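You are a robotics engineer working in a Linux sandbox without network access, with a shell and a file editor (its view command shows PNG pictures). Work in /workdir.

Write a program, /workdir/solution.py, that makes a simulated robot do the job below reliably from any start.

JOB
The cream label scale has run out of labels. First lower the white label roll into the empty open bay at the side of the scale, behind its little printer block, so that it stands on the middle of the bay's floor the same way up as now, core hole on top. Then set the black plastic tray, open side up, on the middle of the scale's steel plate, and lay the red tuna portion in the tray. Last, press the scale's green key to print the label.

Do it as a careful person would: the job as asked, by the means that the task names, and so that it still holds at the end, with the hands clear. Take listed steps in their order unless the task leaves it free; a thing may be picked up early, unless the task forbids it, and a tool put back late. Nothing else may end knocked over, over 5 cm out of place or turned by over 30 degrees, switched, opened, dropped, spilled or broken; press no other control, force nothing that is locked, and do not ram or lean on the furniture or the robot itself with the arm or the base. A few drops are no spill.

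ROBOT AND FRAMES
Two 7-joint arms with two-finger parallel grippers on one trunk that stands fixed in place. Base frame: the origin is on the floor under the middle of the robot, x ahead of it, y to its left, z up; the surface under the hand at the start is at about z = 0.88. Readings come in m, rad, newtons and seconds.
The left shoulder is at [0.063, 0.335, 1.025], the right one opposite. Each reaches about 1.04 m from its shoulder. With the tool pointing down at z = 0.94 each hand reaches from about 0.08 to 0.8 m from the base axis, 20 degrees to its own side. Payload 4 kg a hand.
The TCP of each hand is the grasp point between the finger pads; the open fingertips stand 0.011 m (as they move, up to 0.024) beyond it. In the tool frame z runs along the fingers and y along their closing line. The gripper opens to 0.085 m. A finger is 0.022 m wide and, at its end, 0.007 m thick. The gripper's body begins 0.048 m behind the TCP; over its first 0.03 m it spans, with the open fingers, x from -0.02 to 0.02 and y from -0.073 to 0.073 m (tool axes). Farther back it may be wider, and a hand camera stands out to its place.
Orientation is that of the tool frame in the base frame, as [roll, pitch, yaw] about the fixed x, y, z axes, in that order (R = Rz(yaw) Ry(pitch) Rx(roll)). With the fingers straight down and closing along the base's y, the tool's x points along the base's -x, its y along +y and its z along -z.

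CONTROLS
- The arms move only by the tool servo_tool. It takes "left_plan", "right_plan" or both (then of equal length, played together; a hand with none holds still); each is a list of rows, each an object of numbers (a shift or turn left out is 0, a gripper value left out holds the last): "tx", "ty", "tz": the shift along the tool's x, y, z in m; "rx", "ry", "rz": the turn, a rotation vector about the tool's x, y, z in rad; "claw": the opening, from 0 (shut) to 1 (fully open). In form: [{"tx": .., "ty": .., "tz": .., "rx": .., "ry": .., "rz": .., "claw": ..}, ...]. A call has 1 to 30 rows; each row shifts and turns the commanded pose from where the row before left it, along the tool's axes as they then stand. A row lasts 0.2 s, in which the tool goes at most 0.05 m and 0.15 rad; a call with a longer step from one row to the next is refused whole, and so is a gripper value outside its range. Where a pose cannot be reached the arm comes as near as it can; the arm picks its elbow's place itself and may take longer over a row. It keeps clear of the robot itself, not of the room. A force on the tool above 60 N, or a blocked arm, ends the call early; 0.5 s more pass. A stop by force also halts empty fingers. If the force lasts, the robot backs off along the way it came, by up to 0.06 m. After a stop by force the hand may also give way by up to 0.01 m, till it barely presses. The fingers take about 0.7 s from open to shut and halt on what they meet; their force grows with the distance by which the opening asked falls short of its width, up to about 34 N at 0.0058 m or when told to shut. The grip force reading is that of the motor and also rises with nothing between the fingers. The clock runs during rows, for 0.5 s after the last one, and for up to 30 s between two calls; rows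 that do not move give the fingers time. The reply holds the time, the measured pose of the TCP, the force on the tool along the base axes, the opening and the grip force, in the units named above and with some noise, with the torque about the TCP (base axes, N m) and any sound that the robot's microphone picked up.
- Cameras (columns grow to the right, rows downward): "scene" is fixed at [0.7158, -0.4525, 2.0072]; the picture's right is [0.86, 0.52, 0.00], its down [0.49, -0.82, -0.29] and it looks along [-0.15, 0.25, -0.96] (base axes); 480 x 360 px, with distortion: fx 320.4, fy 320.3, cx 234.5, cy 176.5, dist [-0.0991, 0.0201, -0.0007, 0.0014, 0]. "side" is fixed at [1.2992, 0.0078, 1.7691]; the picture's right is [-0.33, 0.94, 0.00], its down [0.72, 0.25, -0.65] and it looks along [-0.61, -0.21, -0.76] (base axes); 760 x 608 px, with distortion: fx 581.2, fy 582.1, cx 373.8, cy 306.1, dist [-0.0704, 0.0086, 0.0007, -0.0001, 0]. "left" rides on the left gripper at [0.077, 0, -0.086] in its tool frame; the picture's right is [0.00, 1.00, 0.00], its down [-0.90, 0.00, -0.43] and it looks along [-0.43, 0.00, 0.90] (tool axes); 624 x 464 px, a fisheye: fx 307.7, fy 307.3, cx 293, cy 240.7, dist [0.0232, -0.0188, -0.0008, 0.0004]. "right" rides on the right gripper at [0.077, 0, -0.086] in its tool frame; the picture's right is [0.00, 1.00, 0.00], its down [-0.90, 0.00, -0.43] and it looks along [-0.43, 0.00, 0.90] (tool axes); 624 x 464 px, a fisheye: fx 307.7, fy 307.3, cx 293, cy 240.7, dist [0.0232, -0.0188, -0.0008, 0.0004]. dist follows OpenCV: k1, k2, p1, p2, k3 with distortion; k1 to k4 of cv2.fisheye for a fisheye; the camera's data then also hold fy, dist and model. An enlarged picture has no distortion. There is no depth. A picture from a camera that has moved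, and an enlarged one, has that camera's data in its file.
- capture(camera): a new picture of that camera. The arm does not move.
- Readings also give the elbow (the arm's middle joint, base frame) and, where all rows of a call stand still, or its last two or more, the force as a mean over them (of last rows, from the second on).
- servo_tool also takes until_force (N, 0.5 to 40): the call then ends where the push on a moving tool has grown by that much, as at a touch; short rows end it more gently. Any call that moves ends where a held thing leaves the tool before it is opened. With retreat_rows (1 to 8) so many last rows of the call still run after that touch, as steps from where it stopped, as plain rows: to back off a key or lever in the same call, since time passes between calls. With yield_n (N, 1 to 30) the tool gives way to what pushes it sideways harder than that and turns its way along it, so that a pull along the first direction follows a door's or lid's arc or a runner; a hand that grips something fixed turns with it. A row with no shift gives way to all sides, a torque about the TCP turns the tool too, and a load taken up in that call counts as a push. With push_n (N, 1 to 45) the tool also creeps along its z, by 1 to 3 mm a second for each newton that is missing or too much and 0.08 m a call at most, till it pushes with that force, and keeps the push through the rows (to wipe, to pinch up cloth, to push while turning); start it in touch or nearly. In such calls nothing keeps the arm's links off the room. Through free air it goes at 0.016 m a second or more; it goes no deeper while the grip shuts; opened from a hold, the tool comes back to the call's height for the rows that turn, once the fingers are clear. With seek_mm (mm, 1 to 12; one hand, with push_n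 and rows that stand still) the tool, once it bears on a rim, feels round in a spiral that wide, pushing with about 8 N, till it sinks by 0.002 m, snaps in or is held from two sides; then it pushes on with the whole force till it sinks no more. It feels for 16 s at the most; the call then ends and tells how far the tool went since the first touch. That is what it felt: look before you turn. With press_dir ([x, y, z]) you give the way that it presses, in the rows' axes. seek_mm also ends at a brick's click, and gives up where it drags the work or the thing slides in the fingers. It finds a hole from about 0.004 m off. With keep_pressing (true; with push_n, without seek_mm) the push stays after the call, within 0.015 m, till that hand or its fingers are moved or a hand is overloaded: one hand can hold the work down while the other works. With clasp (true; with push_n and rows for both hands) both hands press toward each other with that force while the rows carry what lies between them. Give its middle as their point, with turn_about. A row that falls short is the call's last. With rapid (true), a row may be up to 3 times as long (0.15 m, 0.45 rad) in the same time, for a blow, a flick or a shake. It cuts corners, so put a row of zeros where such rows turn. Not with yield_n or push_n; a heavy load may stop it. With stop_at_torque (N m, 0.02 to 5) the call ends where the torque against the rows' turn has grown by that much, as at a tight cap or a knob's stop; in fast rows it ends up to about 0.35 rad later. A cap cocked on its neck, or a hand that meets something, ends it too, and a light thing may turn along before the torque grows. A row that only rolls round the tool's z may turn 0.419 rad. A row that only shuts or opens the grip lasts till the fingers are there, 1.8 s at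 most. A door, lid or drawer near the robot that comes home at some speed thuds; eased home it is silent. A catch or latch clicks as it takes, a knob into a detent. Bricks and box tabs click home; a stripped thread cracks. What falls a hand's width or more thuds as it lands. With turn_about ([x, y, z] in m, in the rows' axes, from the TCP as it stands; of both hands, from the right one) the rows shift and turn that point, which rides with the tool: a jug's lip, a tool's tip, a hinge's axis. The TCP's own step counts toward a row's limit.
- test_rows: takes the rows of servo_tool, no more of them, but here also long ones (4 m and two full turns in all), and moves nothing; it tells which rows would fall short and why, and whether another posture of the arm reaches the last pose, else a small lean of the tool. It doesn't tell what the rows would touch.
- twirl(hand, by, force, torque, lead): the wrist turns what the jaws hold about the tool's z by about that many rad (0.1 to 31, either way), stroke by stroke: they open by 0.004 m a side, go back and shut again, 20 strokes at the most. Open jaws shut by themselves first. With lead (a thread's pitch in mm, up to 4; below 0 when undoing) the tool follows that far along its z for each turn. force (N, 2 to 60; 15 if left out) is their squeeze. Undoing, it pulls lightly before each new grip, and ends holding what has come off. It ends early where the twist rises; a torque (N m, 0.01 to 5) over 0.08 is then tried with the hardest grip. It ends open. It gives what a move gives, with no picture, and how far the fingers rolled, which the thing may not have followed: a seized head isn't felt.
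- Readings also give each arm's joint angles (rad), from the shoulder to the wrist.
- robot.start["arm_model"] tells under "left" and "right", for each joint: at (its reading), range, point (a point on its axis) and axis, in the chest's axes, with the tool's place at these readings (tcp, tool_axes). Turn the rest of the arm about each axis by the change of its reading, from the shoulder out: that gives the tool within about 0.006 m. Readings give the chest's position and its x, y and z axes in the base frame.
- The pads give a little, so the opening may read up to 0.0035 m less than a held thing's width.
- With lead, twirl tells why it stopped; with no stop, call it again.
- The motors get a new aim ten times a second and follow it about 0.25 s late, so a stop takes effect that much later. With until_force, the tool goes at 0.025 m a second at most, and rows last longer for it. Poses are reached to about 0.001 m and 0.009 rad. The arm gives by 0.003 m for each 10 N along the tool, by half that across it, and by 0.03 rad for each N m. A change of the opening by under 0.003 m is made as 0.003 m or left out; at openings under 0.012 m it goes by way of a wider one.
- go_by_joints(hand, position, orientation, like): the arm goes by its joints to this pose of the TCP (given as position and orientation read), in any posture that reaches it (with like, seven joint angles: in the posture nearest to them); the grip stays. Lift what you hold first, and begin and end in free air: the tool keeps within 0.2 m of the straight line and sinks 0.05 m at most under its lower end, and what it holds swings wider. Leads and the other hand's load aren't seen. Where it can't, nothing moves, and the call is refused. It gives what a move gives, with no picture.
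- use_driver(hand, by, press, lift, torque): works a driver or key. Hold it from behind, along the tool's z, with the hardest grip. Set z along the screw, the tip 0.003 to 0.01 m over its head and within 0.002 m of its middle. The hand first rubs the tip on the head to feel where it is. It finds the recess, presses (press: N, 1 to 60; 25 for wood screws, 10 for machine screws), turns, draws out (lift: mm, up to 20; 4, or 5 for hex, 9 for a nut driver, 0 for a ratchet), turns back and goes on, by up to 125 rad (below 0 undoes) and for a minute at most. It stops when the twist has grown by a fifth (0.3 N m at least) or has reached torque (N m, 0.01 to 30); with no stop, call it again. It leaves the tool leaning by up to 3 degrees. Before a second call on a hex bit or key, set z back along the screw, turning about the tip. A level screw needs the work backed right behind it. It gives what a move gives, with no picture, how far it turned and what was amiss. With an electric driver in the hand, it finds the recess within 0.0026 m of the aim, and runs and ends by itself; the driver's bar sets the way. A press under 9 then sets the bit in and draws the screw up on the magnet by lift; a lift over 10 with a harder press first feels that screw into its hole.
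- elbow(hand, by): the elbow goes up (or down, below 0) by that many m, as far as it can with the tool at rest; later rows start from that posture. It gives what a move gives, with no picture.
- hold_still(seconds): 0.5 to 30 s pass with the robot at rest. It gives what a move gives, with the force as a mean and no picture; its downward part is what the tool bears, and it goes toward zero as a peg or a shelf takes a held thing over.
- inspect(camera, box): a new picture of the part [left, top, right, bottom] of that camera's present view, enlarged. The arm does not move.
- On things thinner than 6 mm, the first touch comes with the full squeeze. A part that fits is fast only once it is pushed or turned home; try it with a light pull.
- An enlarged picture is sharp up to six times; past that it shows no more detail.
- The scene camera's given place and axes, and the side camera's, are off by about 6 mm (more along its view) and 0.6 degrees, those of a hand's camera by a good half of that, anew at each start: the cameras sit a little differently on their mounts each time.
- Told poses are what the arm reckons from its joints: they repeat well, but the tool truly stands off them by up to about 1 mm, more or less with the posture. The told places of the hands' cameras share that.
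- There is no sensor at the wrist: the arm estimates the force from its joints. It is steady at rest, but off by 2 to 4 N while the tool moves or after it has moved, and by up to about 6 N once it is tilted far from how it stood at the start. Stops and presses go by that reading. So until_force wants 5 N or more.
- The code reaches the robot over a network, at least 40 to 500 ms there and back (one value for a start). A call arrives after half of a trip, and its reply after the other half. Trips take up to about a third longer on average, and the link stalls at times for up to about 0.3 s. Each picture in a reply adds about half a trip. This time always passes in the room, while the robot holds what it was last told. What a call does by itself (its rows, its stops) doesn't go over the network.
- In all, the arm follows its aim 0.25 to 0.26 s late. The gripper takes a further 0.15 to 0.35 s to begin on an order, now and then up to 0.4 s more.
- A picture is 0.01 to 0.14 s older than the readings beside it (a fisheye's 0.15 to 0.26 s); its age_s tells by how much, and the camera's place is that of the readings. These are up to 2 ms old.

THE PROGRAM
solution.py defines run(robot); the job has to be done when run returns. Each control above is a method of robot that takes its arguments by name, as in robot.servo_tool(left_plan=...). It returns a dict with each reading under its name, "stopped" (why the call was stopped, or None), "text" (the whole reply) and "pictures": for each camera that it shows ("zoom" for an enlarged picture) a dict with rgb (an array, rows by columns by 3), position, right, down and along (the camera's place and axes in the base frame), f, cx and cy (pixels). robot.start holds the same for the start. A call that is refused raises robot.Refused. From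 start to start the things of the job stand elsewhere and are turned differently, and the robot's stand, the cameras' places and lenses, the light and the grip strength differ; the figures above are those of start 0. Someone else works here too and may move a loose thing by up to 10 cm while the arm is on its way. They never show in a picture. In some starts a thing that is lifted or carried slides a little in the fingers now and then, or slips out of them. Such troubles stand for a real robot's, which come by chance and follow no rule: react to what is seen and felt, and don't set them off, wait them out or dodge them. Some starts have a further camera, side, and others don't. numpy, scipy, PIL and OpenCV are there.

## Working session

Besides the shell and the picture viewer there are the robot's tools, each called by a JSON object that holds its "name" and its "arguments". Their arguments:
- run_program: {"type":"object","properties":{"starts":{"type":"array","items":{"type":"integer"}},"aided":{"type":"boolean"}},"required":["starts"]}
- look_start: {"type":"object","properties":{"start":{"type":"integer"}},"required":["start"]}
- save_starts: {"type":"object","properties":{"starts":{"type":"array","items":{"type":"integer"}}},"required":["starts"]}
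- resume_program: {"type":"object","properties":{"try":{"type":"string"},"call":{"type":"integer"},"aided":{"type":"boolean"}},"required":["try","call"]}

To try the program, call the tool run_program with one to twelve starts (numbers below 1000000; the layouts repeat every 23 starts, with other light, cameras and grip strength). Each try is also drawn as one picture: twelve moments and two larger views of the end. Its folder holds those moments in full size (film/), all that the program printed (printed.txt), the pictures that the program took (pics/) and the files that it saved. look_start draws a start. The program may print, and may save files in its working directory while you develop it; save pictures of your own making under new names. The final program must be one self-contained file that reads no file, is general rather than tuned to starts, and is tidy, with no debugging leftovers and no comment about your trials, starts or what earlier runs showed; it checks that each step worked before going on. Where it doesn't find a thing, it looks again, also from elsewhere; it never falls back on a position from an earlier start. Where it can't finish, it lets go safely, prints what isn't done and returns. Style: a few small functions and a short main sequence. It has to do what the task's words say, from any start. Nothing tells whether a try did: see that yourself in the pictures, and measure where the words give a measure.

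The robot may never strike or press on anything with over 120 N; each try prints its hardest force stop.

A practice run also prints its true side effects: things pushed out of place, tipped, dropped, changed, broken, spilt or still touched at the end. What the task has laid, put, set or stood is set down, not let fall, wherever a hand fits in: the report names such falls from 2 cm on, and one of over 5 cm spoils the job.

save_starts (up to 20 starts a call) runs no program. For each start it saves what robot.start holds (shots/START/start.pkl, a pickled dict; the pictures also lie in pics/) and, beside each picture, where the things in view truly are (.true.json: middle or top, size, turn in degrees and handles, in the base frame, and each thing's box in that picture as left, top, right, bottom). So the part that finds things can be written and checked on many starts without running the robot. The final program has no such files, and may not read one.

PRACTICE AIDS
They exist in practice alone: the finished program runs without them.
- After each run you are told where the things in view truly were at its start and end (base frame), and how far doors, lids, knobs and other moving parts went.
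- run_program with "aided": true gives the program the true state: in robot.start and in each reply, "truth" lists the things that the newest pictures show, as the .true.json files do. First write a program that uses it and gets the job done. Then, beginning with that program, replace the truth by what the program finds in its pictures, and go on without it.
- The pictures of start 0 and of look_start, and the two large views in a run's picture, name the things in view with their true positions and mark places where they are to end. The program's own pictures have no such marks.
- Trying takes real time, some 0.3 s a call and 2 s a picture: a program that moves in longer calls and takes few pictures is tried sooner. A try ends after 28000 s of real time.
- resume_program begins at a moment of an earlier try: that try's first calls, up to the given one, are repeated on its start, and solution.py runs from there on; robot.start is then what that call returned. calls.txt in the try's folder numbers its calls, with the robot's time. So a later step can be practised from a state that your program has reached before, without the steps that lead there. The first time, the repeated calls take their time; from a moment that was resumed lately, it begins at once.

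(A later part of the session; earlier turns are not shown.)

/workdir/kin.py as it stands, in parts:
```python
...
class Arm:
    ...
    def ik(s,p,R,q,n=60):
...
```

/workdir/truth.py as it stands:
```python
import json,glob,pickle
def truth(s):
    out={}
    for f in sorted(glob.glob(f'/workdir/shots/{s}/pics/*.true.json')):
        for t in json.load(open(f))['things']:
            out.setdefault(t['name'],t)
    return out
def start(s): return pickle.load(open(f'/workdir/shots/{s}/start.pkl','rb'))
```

{"name": "run_program", "arguments": {"starts": [3,26,49,72], "aided": true}}

```text
start 3: the program ran to its end; ended at 53 s after 26 calls; force stops 0; side effects: none; picture: runs/007_start3/film.png
truly, at the start (base frame, m): label roll middle [0.431, 0.42, 0.91], turned -161.0 degrees; label roll bay top [0.593, 0.26, 0.892], turned 180.0 degrees; food tray middle [0.544, 0.738, 0.902], turned -49.0 degrees; label scale plate top [0.83, 0.27, 0.985], turned 180.0 degrees; tuna portion middle [0.288, 0.838, 0.894], turned -100.0 degrees; label scale print key middle [0.705, 0.49, 0.946], slid to -0.0 (shut 0.0, open 0.005)
truly, at the end (base frame, m): label roll middle [0.431, 0.42, 0.91], turned -153.0 degrees; label roll bay top [0.593, 0.26, 0.892], turned 180.0 degrees; food tray middle [0.544, 0.738, 0.902], turned -49.0 degrees; label scale plate top [0.83, 0.27, 0.985], turned 180.0 degrees; tuna portion middle [0.288, 0.838, 0.894], turned -100.0 degrees; label scale print key middle [0.705, 0.49, 0.946], slid to -0.0 (shut 0.0, open 0.005); label scale tare key middle [0.775, 0.49, 0.946], slid to -0.0 (shut 0.0, open 0.005); label scale pan middle [0.83, 0.27, 0.981], slid to -0.0 (shut -0.003, open 0.009); label scale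 clam key middle [0.858, 0.465, 0.946], slid to -0.0 (shut 0.0, open 0.005); label scale salmon key middle [0.858, 0.515, 0.946], slid to -0.0 (shut 0.0, open 0.005)
truly, parts that move: label scale print key slides from 0 (shut) to 5 (open) mm: -0 at the start, -0 to -0 on the way, -0 at the end; label scale tare key slides from 0 (shut) to 5 (open) mm: -0 at the start, -0 to -0 on the way, -0 at the end; label scale pan slides from -3 (shut) to 9 (open) mm: -0 at the start, -0 to -0 on the way, -0 at the end; label scale clam key slides from 0 (shut) to 5 (open) mm: -0 at the start, -0 to -0 on the way, -0 at the end; label scale salmon key slides from 0 (shut) to 5 (open) mm: -0 at the start, -0 to -0 on the way, -0 at the end
joints [ 7.5 [0.3497, -0.3501, 1.2004] [-0.1, 2.4, 1.4] 0.0853 0.0  []
joints [ 16.4 [0.4307, 0.4202, 1.0499] [2.8, 0.2, 3.7] 0.0853 0.1  []
    [0.431, 0.42, 0.91] 0
line 17.9 [0.4316, 0.4203, 0.9654] [1.2, -1.5, 4.5] 0.0853 0.1  []
line 21.1 [0.4307, 0.4203, 0.9147] [0.3, 1.0, 2.3] 0.0853 0.1  []
claw 0 23.2 [0.4305, 0.4202, 0.9151] [0.4, 1.3, 2.7] 0.0801 37.3  []
line 25.5 [0.4309, 0.42, 0.9992] [1.5, -1.4, 0.1] 0.0692 0.7 stopped in row 7 (left hand): the held thing left the tool;  []
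    [0.431, 0.42, 0.91] 0
claw 1 27.9 [0.4309, 0.4199, 0.999] [1.6, -1.4, 0.3] 0.0853 0.1  []
line 29.2 [0.4308, 0.4196, 1.0508] [-0.6, 0.0, 1.7] 0.0853 0.0  []
    [0.431, 0.42, 0.91] 0
line 30.8 [0.4313, 0.4201, 0.964] [1.9, -0.8, 3.3] 0.0853 0.1  []
line 33.6 [0.4316, 0.4204, 0.9155] [0.8, 1.3, 2.6] 0.0853 0.1  []
claw 0 35.3 [0.4318, 0.4203, 0.9159] [1.1, 1.4, 2.4] 0.0796 37.5  []
line 37.1 [0.4302, 0.4201, 0.9757] [0.9, 0.2, 1.9] 0.012 1.6 stopped in row 5 (left hand): the held thing left the tool;  []
    [0.431, 0.42, 0.91] 0
claw 1 39.5 [0.4302, 0.4201, 0.9758] [1.3, 0.2, 1.7] 0.0853 0.1  []
line 40.8 [0.431, 0.4202, 1.05] [0.8, -1.6, 2.1] 0.0853 0.2  []
    [0.431, 0.42, 0.91] 0
line 42.4 [0.4306, 0.4196, 0.9646] [0.1, -0.7, 1.3] 0.0853 0.0  []
line 45.2 [0.4309, 0.4194, 0.915] [0.6, 1.0, 2.6] 0.0853 0.0  []
claw 0 46.9 [0.4309, 0.4194, 0.9154] [0.3, 0.8, 3.7] 0.0796 38.2  []
line 49.2 [0.4309, 0.4207, 0.9933] [1.6, -0.9, 1.0] 0.0 30.2 stopped in row 6 (left hand): the held thing left the tool;  []
    [0.431, 0.42, 0.91] 0
claw 1 51.6 [0.431, 0.4206, 0.9933] [1.5, -0.9, 1.0] 0.0853 0.1  []
line 52.9 [0.4308, 0.4206, 1.0505] [1.0, -0.5, 1.2] 0.0853 0.1  []

start 26: the program ran to its end; ended at 82 s after 38 calls; force stops 0; side effects: none; picture: runs/007_start26/film.png
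truly, at the start (base frame, m): label roll middle [0.431, 0.42, 0.91], turned -161.0 degrees; label roll bay top [0.593, 0.26, 0.892], turned 180.0 degrees; food tray middle [0.544, 0.738, 0.902], turned -49.0 degrees; label scale plate top [0.83, 0.27, 0.985], turned 180.0 degrees; tuna portion middle [0.288, 0.838, 0.894], turned -100.0 degrees; label scale print key middle [0.705, 0.49, 0.946], slid to -0.0 (shut 0.0, open 0.005)
truly, at the end (base frame, m): label roll middle [0.43, 0.42, 0.91], turned -161.0 degrees; label roll bay top [0.593, 0.26, 0.892], turned 180.0 degrees; food tray middle [0.544, 0.738, 0.902], turned -49.0 degrees; label scale plate top [0.83, 0.27, 0.985], turned 180.0 degrees; tuna portion middle [0.288, 0.838, 0.894], turned -100.0 degrees; label scale print key middle [0.705, 0.49, 0.946], slid to -0.0 (shut 0.0, open 0.005); label scale tare key middle [0.775, 0.49, 0.946], slid to -0.0 (shut 0.0, open 0.005); label scale pan middle [0.83, 0.27, 0.981], slid to -0.0 (shut -0.003, open 0.009); label scale clam key middle [0.858, 0.465, 0.946], slid to -0.0 (shut 0.0, open 0.005)
truly, parts that move: label scale print key slides from 0 (shut) to 5 (open) mm: -0 at the start, -0 to -0 on the way, -0 at the end; label scale tare key slides from 0 (shut) to 5 (open) mm: -0 at the start, -0 to -0 on the way, -0 at the end; label scale pan slides from -3 (shut) to 9 (open) mm: -0 at the start, -0 to -0 on the way, -0 at the end; label scale clam key slides from 0 (shut) to 5 (open) mm: -0 at the start, -0 to -0 on the way, -0 at the end; label scale salmon key slides from 0 (shut) to 5 (open) mm: -0 at the start, -0 to -0 on the way, -0 at the end
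joints [ 7.6 [0.3499, -0.35, 1.2002] [-2.5, -0.6, -0.3] 0.0852 0.0  []
joints [ 16.9 [0.4312, 0.42, 1.0502] [-1.0, -0.9, -1.0] 0.0852 0.1  []
    [0.431, 0.42, 0.91] 0
line 18.6 [0.43, 0.4198, 0.9646] [-0.1, 0.6, 0.0] 0.0852 0.1  []
line 21.6 [0.4311, 0.4204, 0.9153] [-0.5, -0.6, -1.9] 0.0852 0.0  []
claw 0 23.5 [0.4314, 0.4203, 0.9154] [1.1, -2.4, -2.7] 0.0799 44.0  []
line 25.6 [0.4315, 0.4202, 0.9993] [1.2, -0.9, -1.9] 0.0799 43.4  []
    [0.431, 0.42, 0.994] 0
line 28.0 [0.4312, 0.5705, 0.9997] [1.7, -1.3, -3.1] 0.0799 43.0  []
line 30.1 [0.4311, 0.4192, 1.0002] [0.7, 1.8, -2.1] 0.0799 43.5  []
    [0.431, 0.419, 0.995] 0
line 35.1 [0.4309, 0.4192, 0.9156] [2.0, -1.6, 0.0] 0.0799 42.9 stopped in row 20 (left hand): the force on the tool changed []
claw 1 37.1 [0.4312, 0.4193, 0.9154] [2.7, -1.2, 1.2] 0.0852 0.0  []
line 38.7 [0.4308, 0.4199, 1.0499] [0.0, 0.9, 2.1] 0.0852 0.0  []
    [0.431, 0.419, 0.91] 0
line 40.4 [0.4302, 0.4192, 0.9654] [2.8, 1.4, -1.0] 0.0852 0.1  []
line 43.5 [0.4311, 0.419, 0.9148] [0.8, 0.4, -0.9] 0.0852 0.1  []
claw 0 45.3 [0.4315, 0.419, 0.9153] [1.8, -0.6, 1.0] 0.0799 43.2  []
line 47.4 [0.4315, 0.4192, 0.9994] [1.0, 1.1, -4.2] 0.0799 43.3  []
    [0.431, 0.419, 0.994] 0
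line 49.7 [0.4314, 0.5701, 1.0002] [3.4, -0.4, -3.1] 0.0799 42.9  []
line 51.9 [0.4304, 0.4181, 1.0004] [-0.2, 1.7, -2.7] 0.0799 43.0  []
    [0.43, 0.418, 0.995] 0
line 57.0 [0.4296, 0.4198, 0.9154] [0.2, -1.1, -3.4] 0.0799 43.0 stopped in row 20 (left hand): the force on the tool changed []
claw 1 58.5 [0.43, 0.4198, 0.9152] [-0.3, -0.7, -1.5] 0.0852 0.0  []
line 60.0 [0.4316, 0.4188, 1.0501] [0.8, -1.4, 1.2] 0.0852 0.2  []
    [0.429, 0.42, 0.91] 0
line 61.7 [0.4285, 0.4204, 0.9647] [0.0, -0.3, 0.8] 0.0852 0.1  []
line 64.7 [0.4296, 0.4198, 0.9146] [1.8, -1.2, 0.9] 0.0852 0.0  []
claw 0 66.6 [0.4296, 0.4199, 0.915] [1.4, -1.2, 1.8] 0.0799 43.3  []
line 68.8 [0.4294, 0.4201, 1.0002] [-0.6, 0.4, -5.5] 0.0799 43.5  []
    [0.429, 0.42, 0.995] 0
line 71.2 [0.4283, 0.5701, 0.9996] [0.1, -1.1, -2.9] 0.0799 43.3  []
line 73.4 [0.4294, 0.4201, 1.0006] [0.3, -0.3, -2.6] 0.0799 43.3  []
    [0.429, 0.42, 0.996] 0
line 78.6 [0.4299, 0.4199, 0.9153] [1.0, 0.0, -2.0] 0.0799 43.8 stopped in row 20 (left hand): the force on the tool changed []
claw 1 80.3 [0.4298, 0.4199, 0.9153] [0.8, 0.0, -1.2] 0.0852 0.0  []
line 81.9 [0.4283, 0.4199, 1.05] [-1.4, -1.1, 0.2] 0.0852 0.0  []

start 49: the program ran to its end; ended at 68 s after 34 calls; force stops 0; side effects: none; picture: runs/007_start49/film.png
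truly, at the start (base frame, m): label roll middle [0.431, 0.42, 0.91], turned -161.0 degrees; label roll bay top [0.593, 0.26, 0.892], turned 180.0 degrees; food tray middle [0.544, 0.738, 0.902], turned -49.0 degrees; label scale plate top [0.83, 0.27, 0.985], turned 180.0 degrees; tuna portion middle [0.288, 0.838, 0.894], turned -100.0 degrees; label scale print key middle [0.705, 0.49, 0.946], slid to -0.0 (shut 0.0, open 0.005)
truly, at the end (base frame, m): label roll middle [0.432, 0.42, 0.91], turned -158.0 degrees; label roll bay top [0.593, 0.26, 0.892], turned 180.0 degrees; food tray middle [0.544, 0.738, 0.902], turned -49.0 degrees; label scale plate top [0.83, 0.27, 0.985], turned 180.0 degrees; tuna portion middle [0.288, 0.838, 0.894], turned -100.0 degrees; label scale print key middle [0.705, 0.49, 0.946], slid to -0.0 (shut 0.0, open 0.005); label scale tare key middle [0.775, 0.49, 0.946], slid to -0.0 (shut 0.0, open 0.005); label scale pan middle [0.83, 0.27, 0.981], slid to -0.0 (shut -0.003, open 0.009); label scale clam key middle [0.858, 0.465, 0.946], slid to -0.0 (shut 0.0, open 0.005); label scale salmon key middle [0.858, 0.515, 0.946], slid to -0.0 (shut 0.0, open 0.005)
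truly, parts that move: label scale print key slides from 0 (shut) to 5 (open) mm: -0 at the start, -0 to -0 on the way, -0 at the end; label scale tare key slides from 0 (shut) to 5 (open) mm: -0 at the start, -0 to -0 on the way, -0 at the end; label scale pan slides from -3 (shut) to 9 (open) mm: -0 at the start, -0 to -0 on the way, -0 at the end; label scale clam key slides from 0 (shut) to 5 (open) mm: -0 at the start, -0 to -0 on the way, -0 at the end; label scale salmon key slides from 0 (shut) to 5 (open) mm: -0 at the start, -0 to -0 on the way, -0 at the end
joints [ 7.4 [0.3501, -0.3504, 1.1998] [1.5, 0.3, 0.7] 0.0853 0.1  []
joints [ 16.6 [0.4309, 0.4201, 1.05] [-0.1, 0.5, 0.0] 0.0853 0.0  []
    [0.431, 0.42, 0.91] 0
line 18.0 [0.4311, 0.4202, 0.9651] [-1.4, 0.7, -1.3] 0.0853 0.1  []
line 21.0 [0.4311, 0.4199, 0.9143] [-0.9, 1.0, 0.9] 0.0853 0.1  []
claw 0 22.9 [0.4311, 0.42, 0.9146] [-1.2, 1.3, 2.1] 0.08 21.8  []
line 24.9 [0.4311, 0.4198, 1.0001] [-0.8, -0.8, -4.1] 0.08 21.6  []
    [0.431, 0.42, 0.995] 0
line 27.0 [0.4321, 0.5702, 0.9999] [-1.8, -0.5, -4.1] 0.08 21.7  []
line 29.0 [0.4297, 0.4198, 0.9997] [-0.5, 0.1, -1.5] 0.08 21.9  []
    [0.43, 0.42, 0.995] 0
line 33.5 [0.4312, 0.4196, 0.9148] [-0.8, -0.8, -1.3] 0.08 21.4 stopped in row 19 (left hand): the force on the tool changed []
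claw 1 35.1 [0.4315, 0.4197, 0.9147] [-1.1, -0.8, 1.1] 0.0853 0.1  []
line 36.7 [0.4301, 0.4198, 1.0496] [-1.6, 1.3, -0.3] 0.0853 0.1  []
    [0.431, 0.42, 0.91] 0
line 38.0 [0.4311, 0.4207, 0.9649] [-1.6, 1.1, 0.1] 0.0853 0.1  []
line 40.8 [0.4314, 0.4195, 0.9152] [-1.9, 0.5, 0.8] 0.0853 0.1  []
claw 0 42.4 [0.4316, 0.4194, 0.9156] [-2.0, -0.1, 1.1] 0.08 22.1  []
line 44.5 [0.431, 0.4201, 0.9996] [-1.7, 1.6, -4.4] 0.08 21.9  []
    [0.431, 0.42, 0.994] 0
line 46.4 [0.4306, 0.57, 0.9999] [-1.2, 0.6, -1.7] 0.08 21.6  []
line 48.4 [0.4312, 0.4195, 1.0002] [-1.5, 1.1, -2.6] 0.08 21.6  []
    [0.431, 0.42, 0.995] 0
line 53.1 [0.4313, 0.4203, 0.9155] [-0.3, 1.5, -1.6] 0.08 21.4 stopped in row 20 (left hand): the force on the tool changed []
claw 1 54.7 [0.4311, 0.4203, 0.9155] [-0.5, 1.2, -0.4] 0.0853 0.1  []
line 56.1 [0.431, 0.4199, 1.0499] [-0.1, 1.3, -1.9] 0.0853 0.0  []
    [0.431, 0.42, 0.91] 0
line 57.4 [0.4305, 0.4202, 0.9647] [0.2, -0.6, -0.7] 0.0853 0.0  []
line 60.2 [0.4311, 0.4199, 0.9151] [-0.2, 0.2, 0.2] 0.0853 0.1  []
claw 0 62.3 [0.4311, 0.42, 0.9155] [0.2, 0.3, -0.3] 0.08 21.6  []
line 63.8 [0.431, 0.4199, 0.9765] [-2.4, -0.1, 0.1] 0.0512 2.0 stopped in row 5 (left hand): the held thing left the tool;  []
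    [0.432, 0.42, 0.91] 0
claw 1 66.3 [0.431, 0.4198, 0.9764] [-2.3, 0.5, -0.3] 0.0853 0.0  []
line 67.5 [0.4313, 0.4199, 1.0502] [-0.7, -1.2, -1.4] 0.0853 0.1  []

start 72: the program ran to its end; ended at 80 s after 37 calls; force stops 0; side effects: none; picture: runs/007_start72/film.png
truly, at the start (base frame, m): label roll middle [0.431, 0.42, 0.91], turned -161.0 degrees; label roll bay top [0.593, 0.26, 0.892], turned 180.0 degrees; food tray middle [0.544, 0.738, 0.902], turned -49.0 degrees; label scale plate top [0.83, 0.27, 0.985], turned 180.0 degrees; tuna portion middle [0.288, 0.838, 0.894], turned -100.0 degrees; label scale print key middle [0.705, 0.49, 0.946], slid to -0.0 (shut 0.0, open 0.005)
truly, at the end (base frame, m): label roll middle [0.431, 0.449, 0.91], turned -157.0 degrees; label roll bay top [0.593, 0.26, 0.892], turned 180.0 degrees; food tray middle [0.544, 0.738, 0.902], turned -49.0 degrees; label scale plate top [0.83, 0.27, 0.985], turned 180.0 degrees; tuna portion middle [0.288, 0.838, 0.894], turned -100.0 degrees; label scale print key middle [0.705, 0.49, 0.946], slid to -0.0 (shut 0.0, open 0.005); label scale tare key middle [0.775, 0.49, 0.946], slid to -0.0 (shut 0.0, open 0.005); label scale clam key middle [0.858, 0.465, 0.946], slid to -0.0 (shut 0.0, open 0.005); label scale pan middle [0.83, 0.27, 0.981], slid to -0.0 (shut -0.003, open 0.009); label scale salmon key middle [0.858, 0.515, 0.946], slid to -0.0 (shut 0.0, open 0.005)
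truly, parts that move: label scale print key slides from 0 (shut) to 5 (open) mm: -0 at the start, -0 to -0 on the way, -0 at the end; label scale tare key slides from 0 (shut) to 5 (open) mm: -0 at the start, -0 to -0 on the way, -0 at the end; label scale pan slides from -3 (shut) to 9 (open) mm: -0 at the start, -0 to -0 on the way, -0 at the end; label scale clam key slides from 0 (shut) to 5 (open) mm: -0 at the start, -0 to -0 on the way, -0 at the end; label scale salmon key slides from 0 (shut) to 5 (open) mm: -0 at the start, -0 to -0 on the way, -0 at the end
joints [ 7.6 [0.3496, -0.3501, 1.2001] [0.4, 2.9, -0.6] 0.085 0.0  []
joints [ 16.7 [0.4312, 0.4198, 1.0499] [0.3, -2.3, -0.7] 0.085 0.1  []
    [0.431, 0.42, 0.91] 0
line 18.5 [0.4306, 0.4209, 0.965] [-0.3, -0.7, 0.5] 0.085 0.1  []
line 21.7 [0.4307, 0.4194, 0.9155] [-0.3, -0.7, -0.1] 0.085 0.0  []
claw 0 23.7 [0.4308, 0.4195, 0.916] [0.1, -1.1, -0.1] 0.08 42.7  []
line 25.9 [0.4309, 0.4205, 1.0001] [-0.9, -2.0, -5.8] 0.08 42.0  []
    [0.431, 0.42, 0.994] 0
line 28.4 [0.431, 0.5705, 0.9993] [-1.6, -2.0, -1.7] 0.08 42.3  []
line 30.5 [0.4305, 0.4186, 1.0004] [0.8, -0.8, -1.5] 0.0605 2.7 stopped in row 7 (left hand): the held thing left the tool;  []
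    [0.43, 0.449, 0.91] 0
claw 1 33.7 [0.4304, 0.419, 1.0005] [0.9, -1.2, -2.1] 0.085 0.1  []
line 35.1 [0.4309, 0.4198, 1.0497] [0.2, -1.4, -1.2] 0.085 0.0  []
    [0.43, 0.449, 0.91] 0
line 37.0 [0.4306, 0.4487, 0.9654] [0.6, -1.8, 0.0] 0.085 0.0  []
line 40.2 [0.4292, 0.4489, 0.9141] [-0.1, -0.5, -0.4] 0.085 0.0  []
claw 0 42.5 [0.4293, 0.449, 0.9145] [-0.2, -1.2, -0.2] 0.0796 42.5  []
line 44.7 [0.4301, 0.4489, 0.9999] [0.4, -0.5, -3.7] 0.0796 42.5  []
    [0.43, 0.449, 0.995] 0
line 47.4 [0.4294, 0.5988, 0.9999] [1.2, -2.5, -4.5] 0.0796 42.1  []
line 49.4 [0.43, 0.4485, 0.9999] [0.0, -0.5, -3.1] 0.0796 42.1  []
    [0.43, 0.449, 0.995] 0
line 54.5 [0.43, 0.449, 0.9147] [0.7, -1.2, -2.9] 0.0796 42.4 stopped in row 19 (left hand): the force on the tool changed []
claw 1 56.1 [0.4301, 0.449, 0.9149] [-0.3, -1.3, -1.2] 0.085 0.1  []
line 57.9 [0.4293, 0.4486, 1.0504] [0.3, -1.1, -0.7] 0.085 0.0  []
    [0.431, 0.449, 0.91] 0
line 59.7 [0.4311, 0.4489, 0.964] [2.1, -0.8, 0.0] 0.085 0.1  []
line 62.7 [0.4313, 0.4494, 0.9155] [0.4, -0.5, 1.0] 0.085 0.0  []
claw 0 64.7 [0.4313, 0.4493, 0.9159] [0.4, -1.0, 1.4] 0.0796 42.0  []
line 67.0 [0.431, 0.4484, 0.9995] [-0.2, -1.8, -2.7] 0.0796 42.3  []
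    [0.431, 0.448, 0.993] 0
line 69.6 [0.43, 0.5993, 1.0004] [0.2, -2.8, -3.1] 0.0796 42.0  []
line 71.8 [0.4316, 0.4489, 1.0005] [0.7, 0.0, -3.6] 0.0796 41.6  []
    [0.431, 0.449, 0.994] 0
line 76.9 [0.4316, 0.4494, 0.916] [0.0, -0.4, -1.5] 0.0796 41.7 stopped in row 19 (left hand): the force on the tool changed []
claw 1 78.7 [0.4317, 0.4495, 0.9162] [0.0, -1.0, 0.5] 0.085 0.2  []
line 80.3 [0.4304, 0.4491, 1.0501] [-0.4, -1.9, -1.9] 0.085 0.0  []
```

```bash
cd /workdir
python3 - <<'E'
import re,numpy as np
from kin import *; from truth import *
from scipy.spatial.transform import Slerp
np.set_printoptions(precision=3,suppress=True,linewidth=150)
a=Arm(start(3),'left')
L=[l for l in open('runs/004_start3/printed.txt') if ' left ' in l]
prev=None
for l in L:
    m=re.search(r't [\d.]+ (\[.*?\]) (\[.*?\]).* q (\[.*?\])',l); p,o,q=[np.array(eval(g)) for g in m.groups()]
    R=Rot.from_euler('xyz',o)
    if prev and l.startswith('line'):
        p0,R0,q0=prev; sl=Slerp([0,1],Rot.concatenate([R0,R])); qq=q0
        for t in np.linspace(0,1,40)[1:]: qq,e=a.ik(p0+(p-p0)*t,sl(t).as_matrix(),qq,2)
        print(q,qq-q)
    prev=(p,R,q)
E
```

```text
[-0.178  0.143 -0.403  1.646  0.188  0.925 -0.283] [-0.082  0.01  -0.1   -0.005  0.028  0.005 -0.022]
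[-1.155  0.679 -1.025  1.506 -0.358  1.155  1.606] [ 0.251 -0.157  0.5    0.009 -0.316  0.142  0.253]
[-1.288  0.333 -1.859  2.402 -1.257 -0.696  1.143] [-0.059 -0.047 -0.008 -0.001  0.027  0.068 -0.031]
[-0.902  0.831 -1.419  1.326 -1.972 -1.136  2.485] [ 0.003 -0.018  0.033  0.001 -0.029  0.023  0.012]
[-0.803  0.93  -1.318  1.197 -1.782 -0.927  2.466] [ 0.001  0.004 -0.006  0.001  0.007 -0.005 -0.003]
[-1.021  1.377 -2.046  1.267 -1.59  -1.197  3.068] [-0.072 -0.189  0.331 -0.001 -0.333  0.265 -0.014]
[-0.466  1.052 -1.794  1.108 -1.429 -1.379  2.416] [ 0.001  0.003 -0.004  0.001  0.004 -0.002 -0.001]
[-0.908  1.487 -2.431  1.484 -1.595 -1.159  3.065] [-0.065 -0.059  0.117 -0.002 -0.104  0.115 -0.011]
[-0.684  1.283 -2.332  2.339 -0.735 -1.571  1.852] [-0.046 -0.042  0.042 -0.001 -0.004  0.055 -0.058]
[-1.171  1.04  -1.705  1.197 -0.009  1.698  1.304] [ 0.613  0.496 -1.349  0.013 -2.092 -3.74   1.75 ]
[-2.117 -0.031 -1.773  1.988 -0.096  0.848  0.194] [-0.03   0.003 -0.034  0.001  0.005 -0.001 -0.007]
[-2.777  0.316 -2.494  2.527  0.752  0.14  -0.574] [-0.007 -0.003 -0.007  0.    -0.014 -0.003  0.012]
[-1.288  0.59  -1.018  1.386  0.703  1.031 -0.483] [ 0.013 -0.014  0.033  0.001 -0.029 -0.013  0.017]
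[-1.62   1.187 -1.785  2.466  2.274  1.484 -1.719] [ 0.088 -0.712  0.735  0.003  0.416 -0.667 -0.8  ]
[-1.593  1.473 -1.955  0.976  0.876  1.553  1.072] [ 0.007  0.015 -0.037 -0.     0.035  0.018 -0.015]
[-1.932  0.761 -1.471  1.649  1.121  1.152 -0.92 ] [ 0.003 -0.017  0.022  0.001 -0.02  -0.019  0.01 ]
[-1.78   0.89  -1.504  2.527  2.142  1.534 -2.22 ] [ 0.039 -0.223  0.228 -0.001  0.057 -0.252 -0.16 ]
[-1.955  0.672 -0.525  1.541  2.573 -1.04  -1.302] [-0.305  0.689 -1.269 -0.011 -1.722  2.214  2.033]
[-0.431  0.211  0.087  1.332  3.061 -1.306 -2.92 ] [-0.319  0.022 -0.425 -0.021 -0.007 -0.009 -0.097]
[-0.272  0.449  0.367  0.962  2.986 -1.751 -1.264] [-0.124 -0.007 -0.24  -0.008  0.068  0.008 -0.073]
[-0.065  0.503  0.812  0.969  2.775 -1.796 -2.721] [-0.048 -0.018 -0.115 -0.003  0.056  0.015 -0.039]
```

```bash
cd /workdir && ls -la && cat truth.py dev.py kin.py explore_head.py
```

```text
total 18772
drwxr-xr-x  8 agent agent     4096 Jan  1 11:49 .
drwxr-xr-x 22 root  root      4096 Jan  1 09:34 ..
drwxr-xr-x  2 agent agent     4096 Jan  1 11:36 __pycache__
-rw-r--r--  1 agent agent     3679 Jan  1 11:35 dev.py
-rw-r--r--  1 agent agent     2708 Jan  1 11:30 explore_head.py
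-rw-r--r--  1 agent agent     1370 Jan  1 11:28 kin.py
drwxr-xr-x  2 agent agent     4096 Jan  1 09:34 pics
drwxr-xr-x 11 agent agent     4096 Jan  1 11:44 runs
drwxr-xr-x 42 agent agent     4096 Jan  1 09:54 shots
-rw-r--r--  1 agent agent     3820 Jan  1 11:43 solution.py
drwxr-xr-x  3 agent agent     4096 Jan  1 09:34 start0
-rw-r--r--  1 agent agent 19164615 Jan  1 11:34 survey.pkl
-rw-r--r--  1 agent agent      300 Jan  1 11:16 truth.py
drwxr-xr-x  2 agent agent     4096 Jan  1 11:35 view
import json,glob,pickle
def truth(s):
    out={}
    for f in sorted(glob.glob(f'/workdir/shots/{s}/pics/*.true.json')):
        for t in json.load(open(f))['things']:
            out.setdefault(t['name'],t)
    return out
def start(s): return pickle.load(open(f'/workdir/shots/{s}/start.pkl','rb'))
"""development helpers"""
import numpy as np, cv2, json, pickle, glob
from scipy.spatial.transform import Rotation as Rot
from truth import truth, start
def Rc(c): return np.array([c['right'],c['down'],c['along']],float)
def project(c,P):
    X=(np.asarray(P,float)-np.array(c['position']))@Rc(c).T
    k=c.get('dist'); fy=c.get('fy',c['f'])
    if c.get('model')=='fisheye':
        r=np.hypot(X[...,0],X[...,1])+1e-12; t=np.arctan2(r,X[...,2]); t2=t*t
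        s=t*(1+t2*(k[0]+t2*(k[1]+t2*(k[2]+t2*k[3]))))/r
        x,y=X[...,0]*s,X[...,1]*s
    else:
        x,y=X[...,0]/X[...,2],X[...,1]/X[...,2]
        if k is not None:
            r2=x*x+y*y; s=1+r2*(k[0]+r2*(k[1]+r2*k[4]))
            x,y=x*s+2*k[2]*x*y+k[3]*(r2+2*x*x),y*s+k[2]*(r2+2*y*y)+2*k[3]*x*y
    return np.stack([c['cx']+c['f']*x,c['cy']+fy*y],-1)
def ray(c,uv):
    uv=np.asarray(uv,float).reshape(-1,1,2)
    K=np.array([[c['f'],0,c['cx']],[0,c.get('fy',c['f']),c['cy']],[0,0,1]])
    k=c.get('dist')
    if c.get('model')=='fisheye': n=cv2.fisheye.undistortPoints(uv,K,np.array(k,float))
    else: n=cv2.undistortPoints(uv,K,None if k is None else np.array(k,float))
    n=n.reshape(-1,2); d=np.c_[n,np.ones(len(n))]@Rc(c)
    return d/np.linalg.norm(d,axis=1,keepdims=True)
def onplane(c,uv,z):
    d=ray(c,uv); p=np.array(c['position']); return p+d*((z-p[2])/d[:,2])[:,None]
def triang(obs):
    A=np.zeros((3,3));b=np.zeros(3);L=[]
    for c,uv in obs:
        d=ray(c,uv)[0];M=np.eye(3)-np.outer(d,d);A+=M;b+=M@np.array(c['position']);L.append((M,np.array(c['position'])))
    P=np.linalg.solve(A,b); return P,[round(float(np.linalg.norm(M@(P-p))),4) for M,p in L]
def scale_frame(s):
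    T=truth(s); t=T['label scale plate']; a=np.radians(t['yaw'])
    return np.array([*t['top'][:2],0]),Rot.from_euler('z',a).as_matrix()
def to_frame(c,o,R):
    c=dict(c); c['position']=R.T@(np.array(c['position'])-o)
    for k in('right','down','along'): c[k]=R.T@np.array(c[k])
    return c
def loadpic(path):
    c=json.load(open(path[:-4]+'.json')); c['rgb']=cv2.imread(path)[:,:,::-1].copy(); return c
def ortho(c,x0,x1,y0,y1,z,res):
    xs=np.arange(x0,x1,res);ys=np.arange(y1,y0,-res)
    X,Y=np.meshgrid(xs,ys); uv=project(c,np.stack([X,Y,np.full_like(X,z)],-1)).astype(np.float32)
    return cv2.remap(c['rgb'],uv[...,0],uv[...,1],cv2.INTER_CUBIC)
def save(name,rgb): cv2.imwrite(f'/workdir/view/{name}.png',np.ascontiguousarray(rgb[:,:,::-1]))
def tile(ims,cols):
    h=max(i.shape[0] for i in ims);w=max(i.shape[1] for i in ims)
    ims=[np.pad(i,((0,h-i.shape[0]),(0,w-i.shape[1]),(0,0))) for i in ims]
    while len(ims)%cols: ims.append(np.zeros_like(ims[0]))
    return np.vstack([np.hstack(ims[i:i+cols]) for i in range(0,len(ims),cols)])
def grid(im,x0,x1,y0,y1,res,step=0.05):
    im=im.copy()
    for x in np.arange(np.ceil(x0/step)*step,x1,step):
        u=int(round((x-x0)/res)); im[::4,min(u,im.shape[1]-1)]=(255,255,0); cv2.putText(im,f'{x:.2f}',(u+2,12),0,0.4,(255,255,0),1)
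    for y in np.arange(np.ceil(y0/step)*step,y1,step):
        v=int(round((y1-y)/res)); im[min(v,im.shape[0]-1),::4]=(255,255,0); cv2.putText(im,f'{y:.2f}',(2,v-2),0,0.4,(255,255,0),1)
    return im
def wire(im,c,box,col=(255,0,255),k=1):
    x0,x1,y0,y1,z0,z1=box
    V=np.array([[x,y,z] for x in(x0,x1) for y in(y0,y1) for z in(z0,z1)])
    for i in range(8):
        for b in(1,2,4):
            if not i&b:
                L=np.linspace(V[i],V[i|b],60); L=L[(L-c['position'])@np.array(c['along'])>0.03]
                if len(L)>1:
                    uv=project(c,L); uv=uv[(abs(uv)<3000).all(1)]
                    cv2.polylines(im,[np.round(((uv+0.5)*k-0.5)*16).astype(np.int32)],False,col,1,cv2.LINE_AA,4)
import numpy as np
from scipy.spatial.transform import Rotation as Rot
def frame(yaw, tilt):
    d=np.array([np.cos(yaw),np.sin(yaw),0]); up=np.array([0,0,1.])
    z=-up*np.cos(tilt)+d*np.sin(tilt); x=d*np.cos(tilt)+up*np.sin(tilt)
    return np.column_stack([x,np.cross(z,x),z])
class Arm:
    def __init__(s,st,h):
        m=st['arm_model'][h]; s.h=h
        s.at=np.array(m['at']); s.lim=np.array(m['range']); o=np.array(st['chest position'])
        s.pt=np.array(m['point'])+o; s.ax=np.array(m['axis']); s.ax/=np.linalg.norm(s.ax,axis=1)[:,None]
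        s.tcp=np.array(m['tcp'])+o; s.R0=Rot.from_matrix(np.array(m['tool_axes']).T).as_matrix()
    def fk(s,q):
        R=np.eye(3);t=np.zeros(3);P=[];A=[]
        for i in range(7):
            P.append(R@s.pt[i]+t);A.append(R@s.ax[i])
            Q=Rot.from_rotvec(s.ax[i]*(q[i]-s.at[i])).as_matrix()
            t=t+R@(s.pt[i]-Q@s.pt[i]);R=R@Q
        return R@s.tcp+t,R@s.R0,np.array(P),np.array(A)
    def ik(s,p,R,q,n=60):
        q=np.array(q,float)
        for _ in range(n):
            x,X,P,A=s.fk(q)
            e=np.r_[p-x,0.3*Rot.from_matrix(R@X.T).as_rotvec()]
            J=np.vstack([np.cross(A,x-P).T,0.3*A.T])
            d=J.T@np.linalg.solve(J@J.T+1e-4*np.eye(6),e)
            d*=min(1,0.3/(abs(d).max()+1e-9))
            q=np.clip(q+d,s.lim[:,0],s.lim[:,1])
        return q,np.linalg.norm(e)
import sys; sys.path.insert(0,'/workdir')
import numpy as np, pickle, time
from scipy.spatial.transform import Rotation as Rot
from kin import *
from dev import project
def pose(r, h):
    return np.array(r[h+'_position']), Rot.from_euler('xyz', r[h+'_orientation']).as_matrix()
def rows(p0,R0,p1,R1,step=0.045):
    rv=Rot.from_matrix(R0.T@R1).as_rotvec()
    n=max(1,int(np.ceil(max(np.linalg.norm(p1-p0)/step,np.linalg.norm(rv)/0.14))))
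    out=[];R=R0
    for i in range(n):
        t=R.T@(p1-p0)/n
        out.append(dict(tx=t[0],ty=t[1],tz=t[2],rx=rv[0]/n,ry=rv[1]/n,rz=rv[2]/n))
        R=R@Rot.from_rotvec(rv/n).as_matrix()
    return [{k:float(v) for k,v in o.items()} for o in out]
class X:
    def __init__(s,robot):
        s.rb=robot; s.r=robot.start; s.pics={}; s.arm={h:Arm(robot.start,h) for h in('left','right')} if 'arm_model' in robot.start else None
    def say(s,n,h):
        r=s.r; print(n,h,'t',r['time'],r[h+'_position'],r[h+'_orientation'],'F',r[h+'_contact_force'],r.get(h+'_mean force'),'T',r[h+'_torque'],'gap',r[h+'_finger_gap'],r[h+'_grip_force'],'q',r[h+'_joint angles'],r['stopped'],[l for l in r['text'].split('\n') if not l.startswith(('left_','right_','chest','time')) and 'joints allow' not in l])
    def joints(s,h,p,R):
        p=np.array(p,float); a=s.arm[h]; sh=a.pt[1]; w=p-0.31*R[:,2]; az=np.arctan2(w[1]-sh[1],w[0]-sh[0])
        q,e=a.ik(p,R,[az*a.ax[0][2],0.4,0,1.2,0,1.2,0])
        try: s.r=s.rb.go_by_joints(hand=h,position=p.tolist(),orientation=Rot.from_matrix(R).as_euler('xyz').tolist(),like=q.round(3).tolist())
        except s.rb.Refused as ex: print('refused',ex,q,e)
        s.say(f'joints {q.round(2)} {e:.4f}',h)
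    def line(s,h,p,R=None,step=0.045,claw=None,tail=1,**k):
        p0,R0=pose(s.r,h); pl=rows(p0,R0,np.array(p,float),R0 if R is None else R,step)+[{}]*tail
        if claw is not None: pl[0]['claw']=claw
        s.r=s.rb.servo_tool(**{h+'_plan':pl},**k); s.say('line',h)
    def claw(s,h,c):
        s.r=s.rb.servo_tool(**{h+'_plan':[dict(claw=c),{},{}]}); s.say(f'claw {c}',h)
    def hold(s,h,t=0.6):
        s.r=s.rb.hold_still(seconds=t); s.say('hold',h)
    def cap(s,n,cam):
        c=s.rb.capture(camera=cam)['pictures'][cam]; c['reading']={k:v for k,v in s.r.items() if k not in('pictures','truth')}; s.pics[n]=c; return c
    def zoom(s,n,cam,c,P,half):
        u,v=project(c,P); H,W=c['rgb'].shape[:2]; hv=half*H/W
        box=[int(max(0,u-half)),int(max(0,v-hv)),int(min(W,u+half)),int(min(H,v+hv))]
        try:
            z=s.rb.inspect(camera=cam,box=box)['pictures']['zoom']; s.pics[n]=z; return z
        except s.rb.Refused as ex: print('refused',ex,box)
    def done(s): pickle.dump(s.pics,open('pics.pkl','wb'))
```

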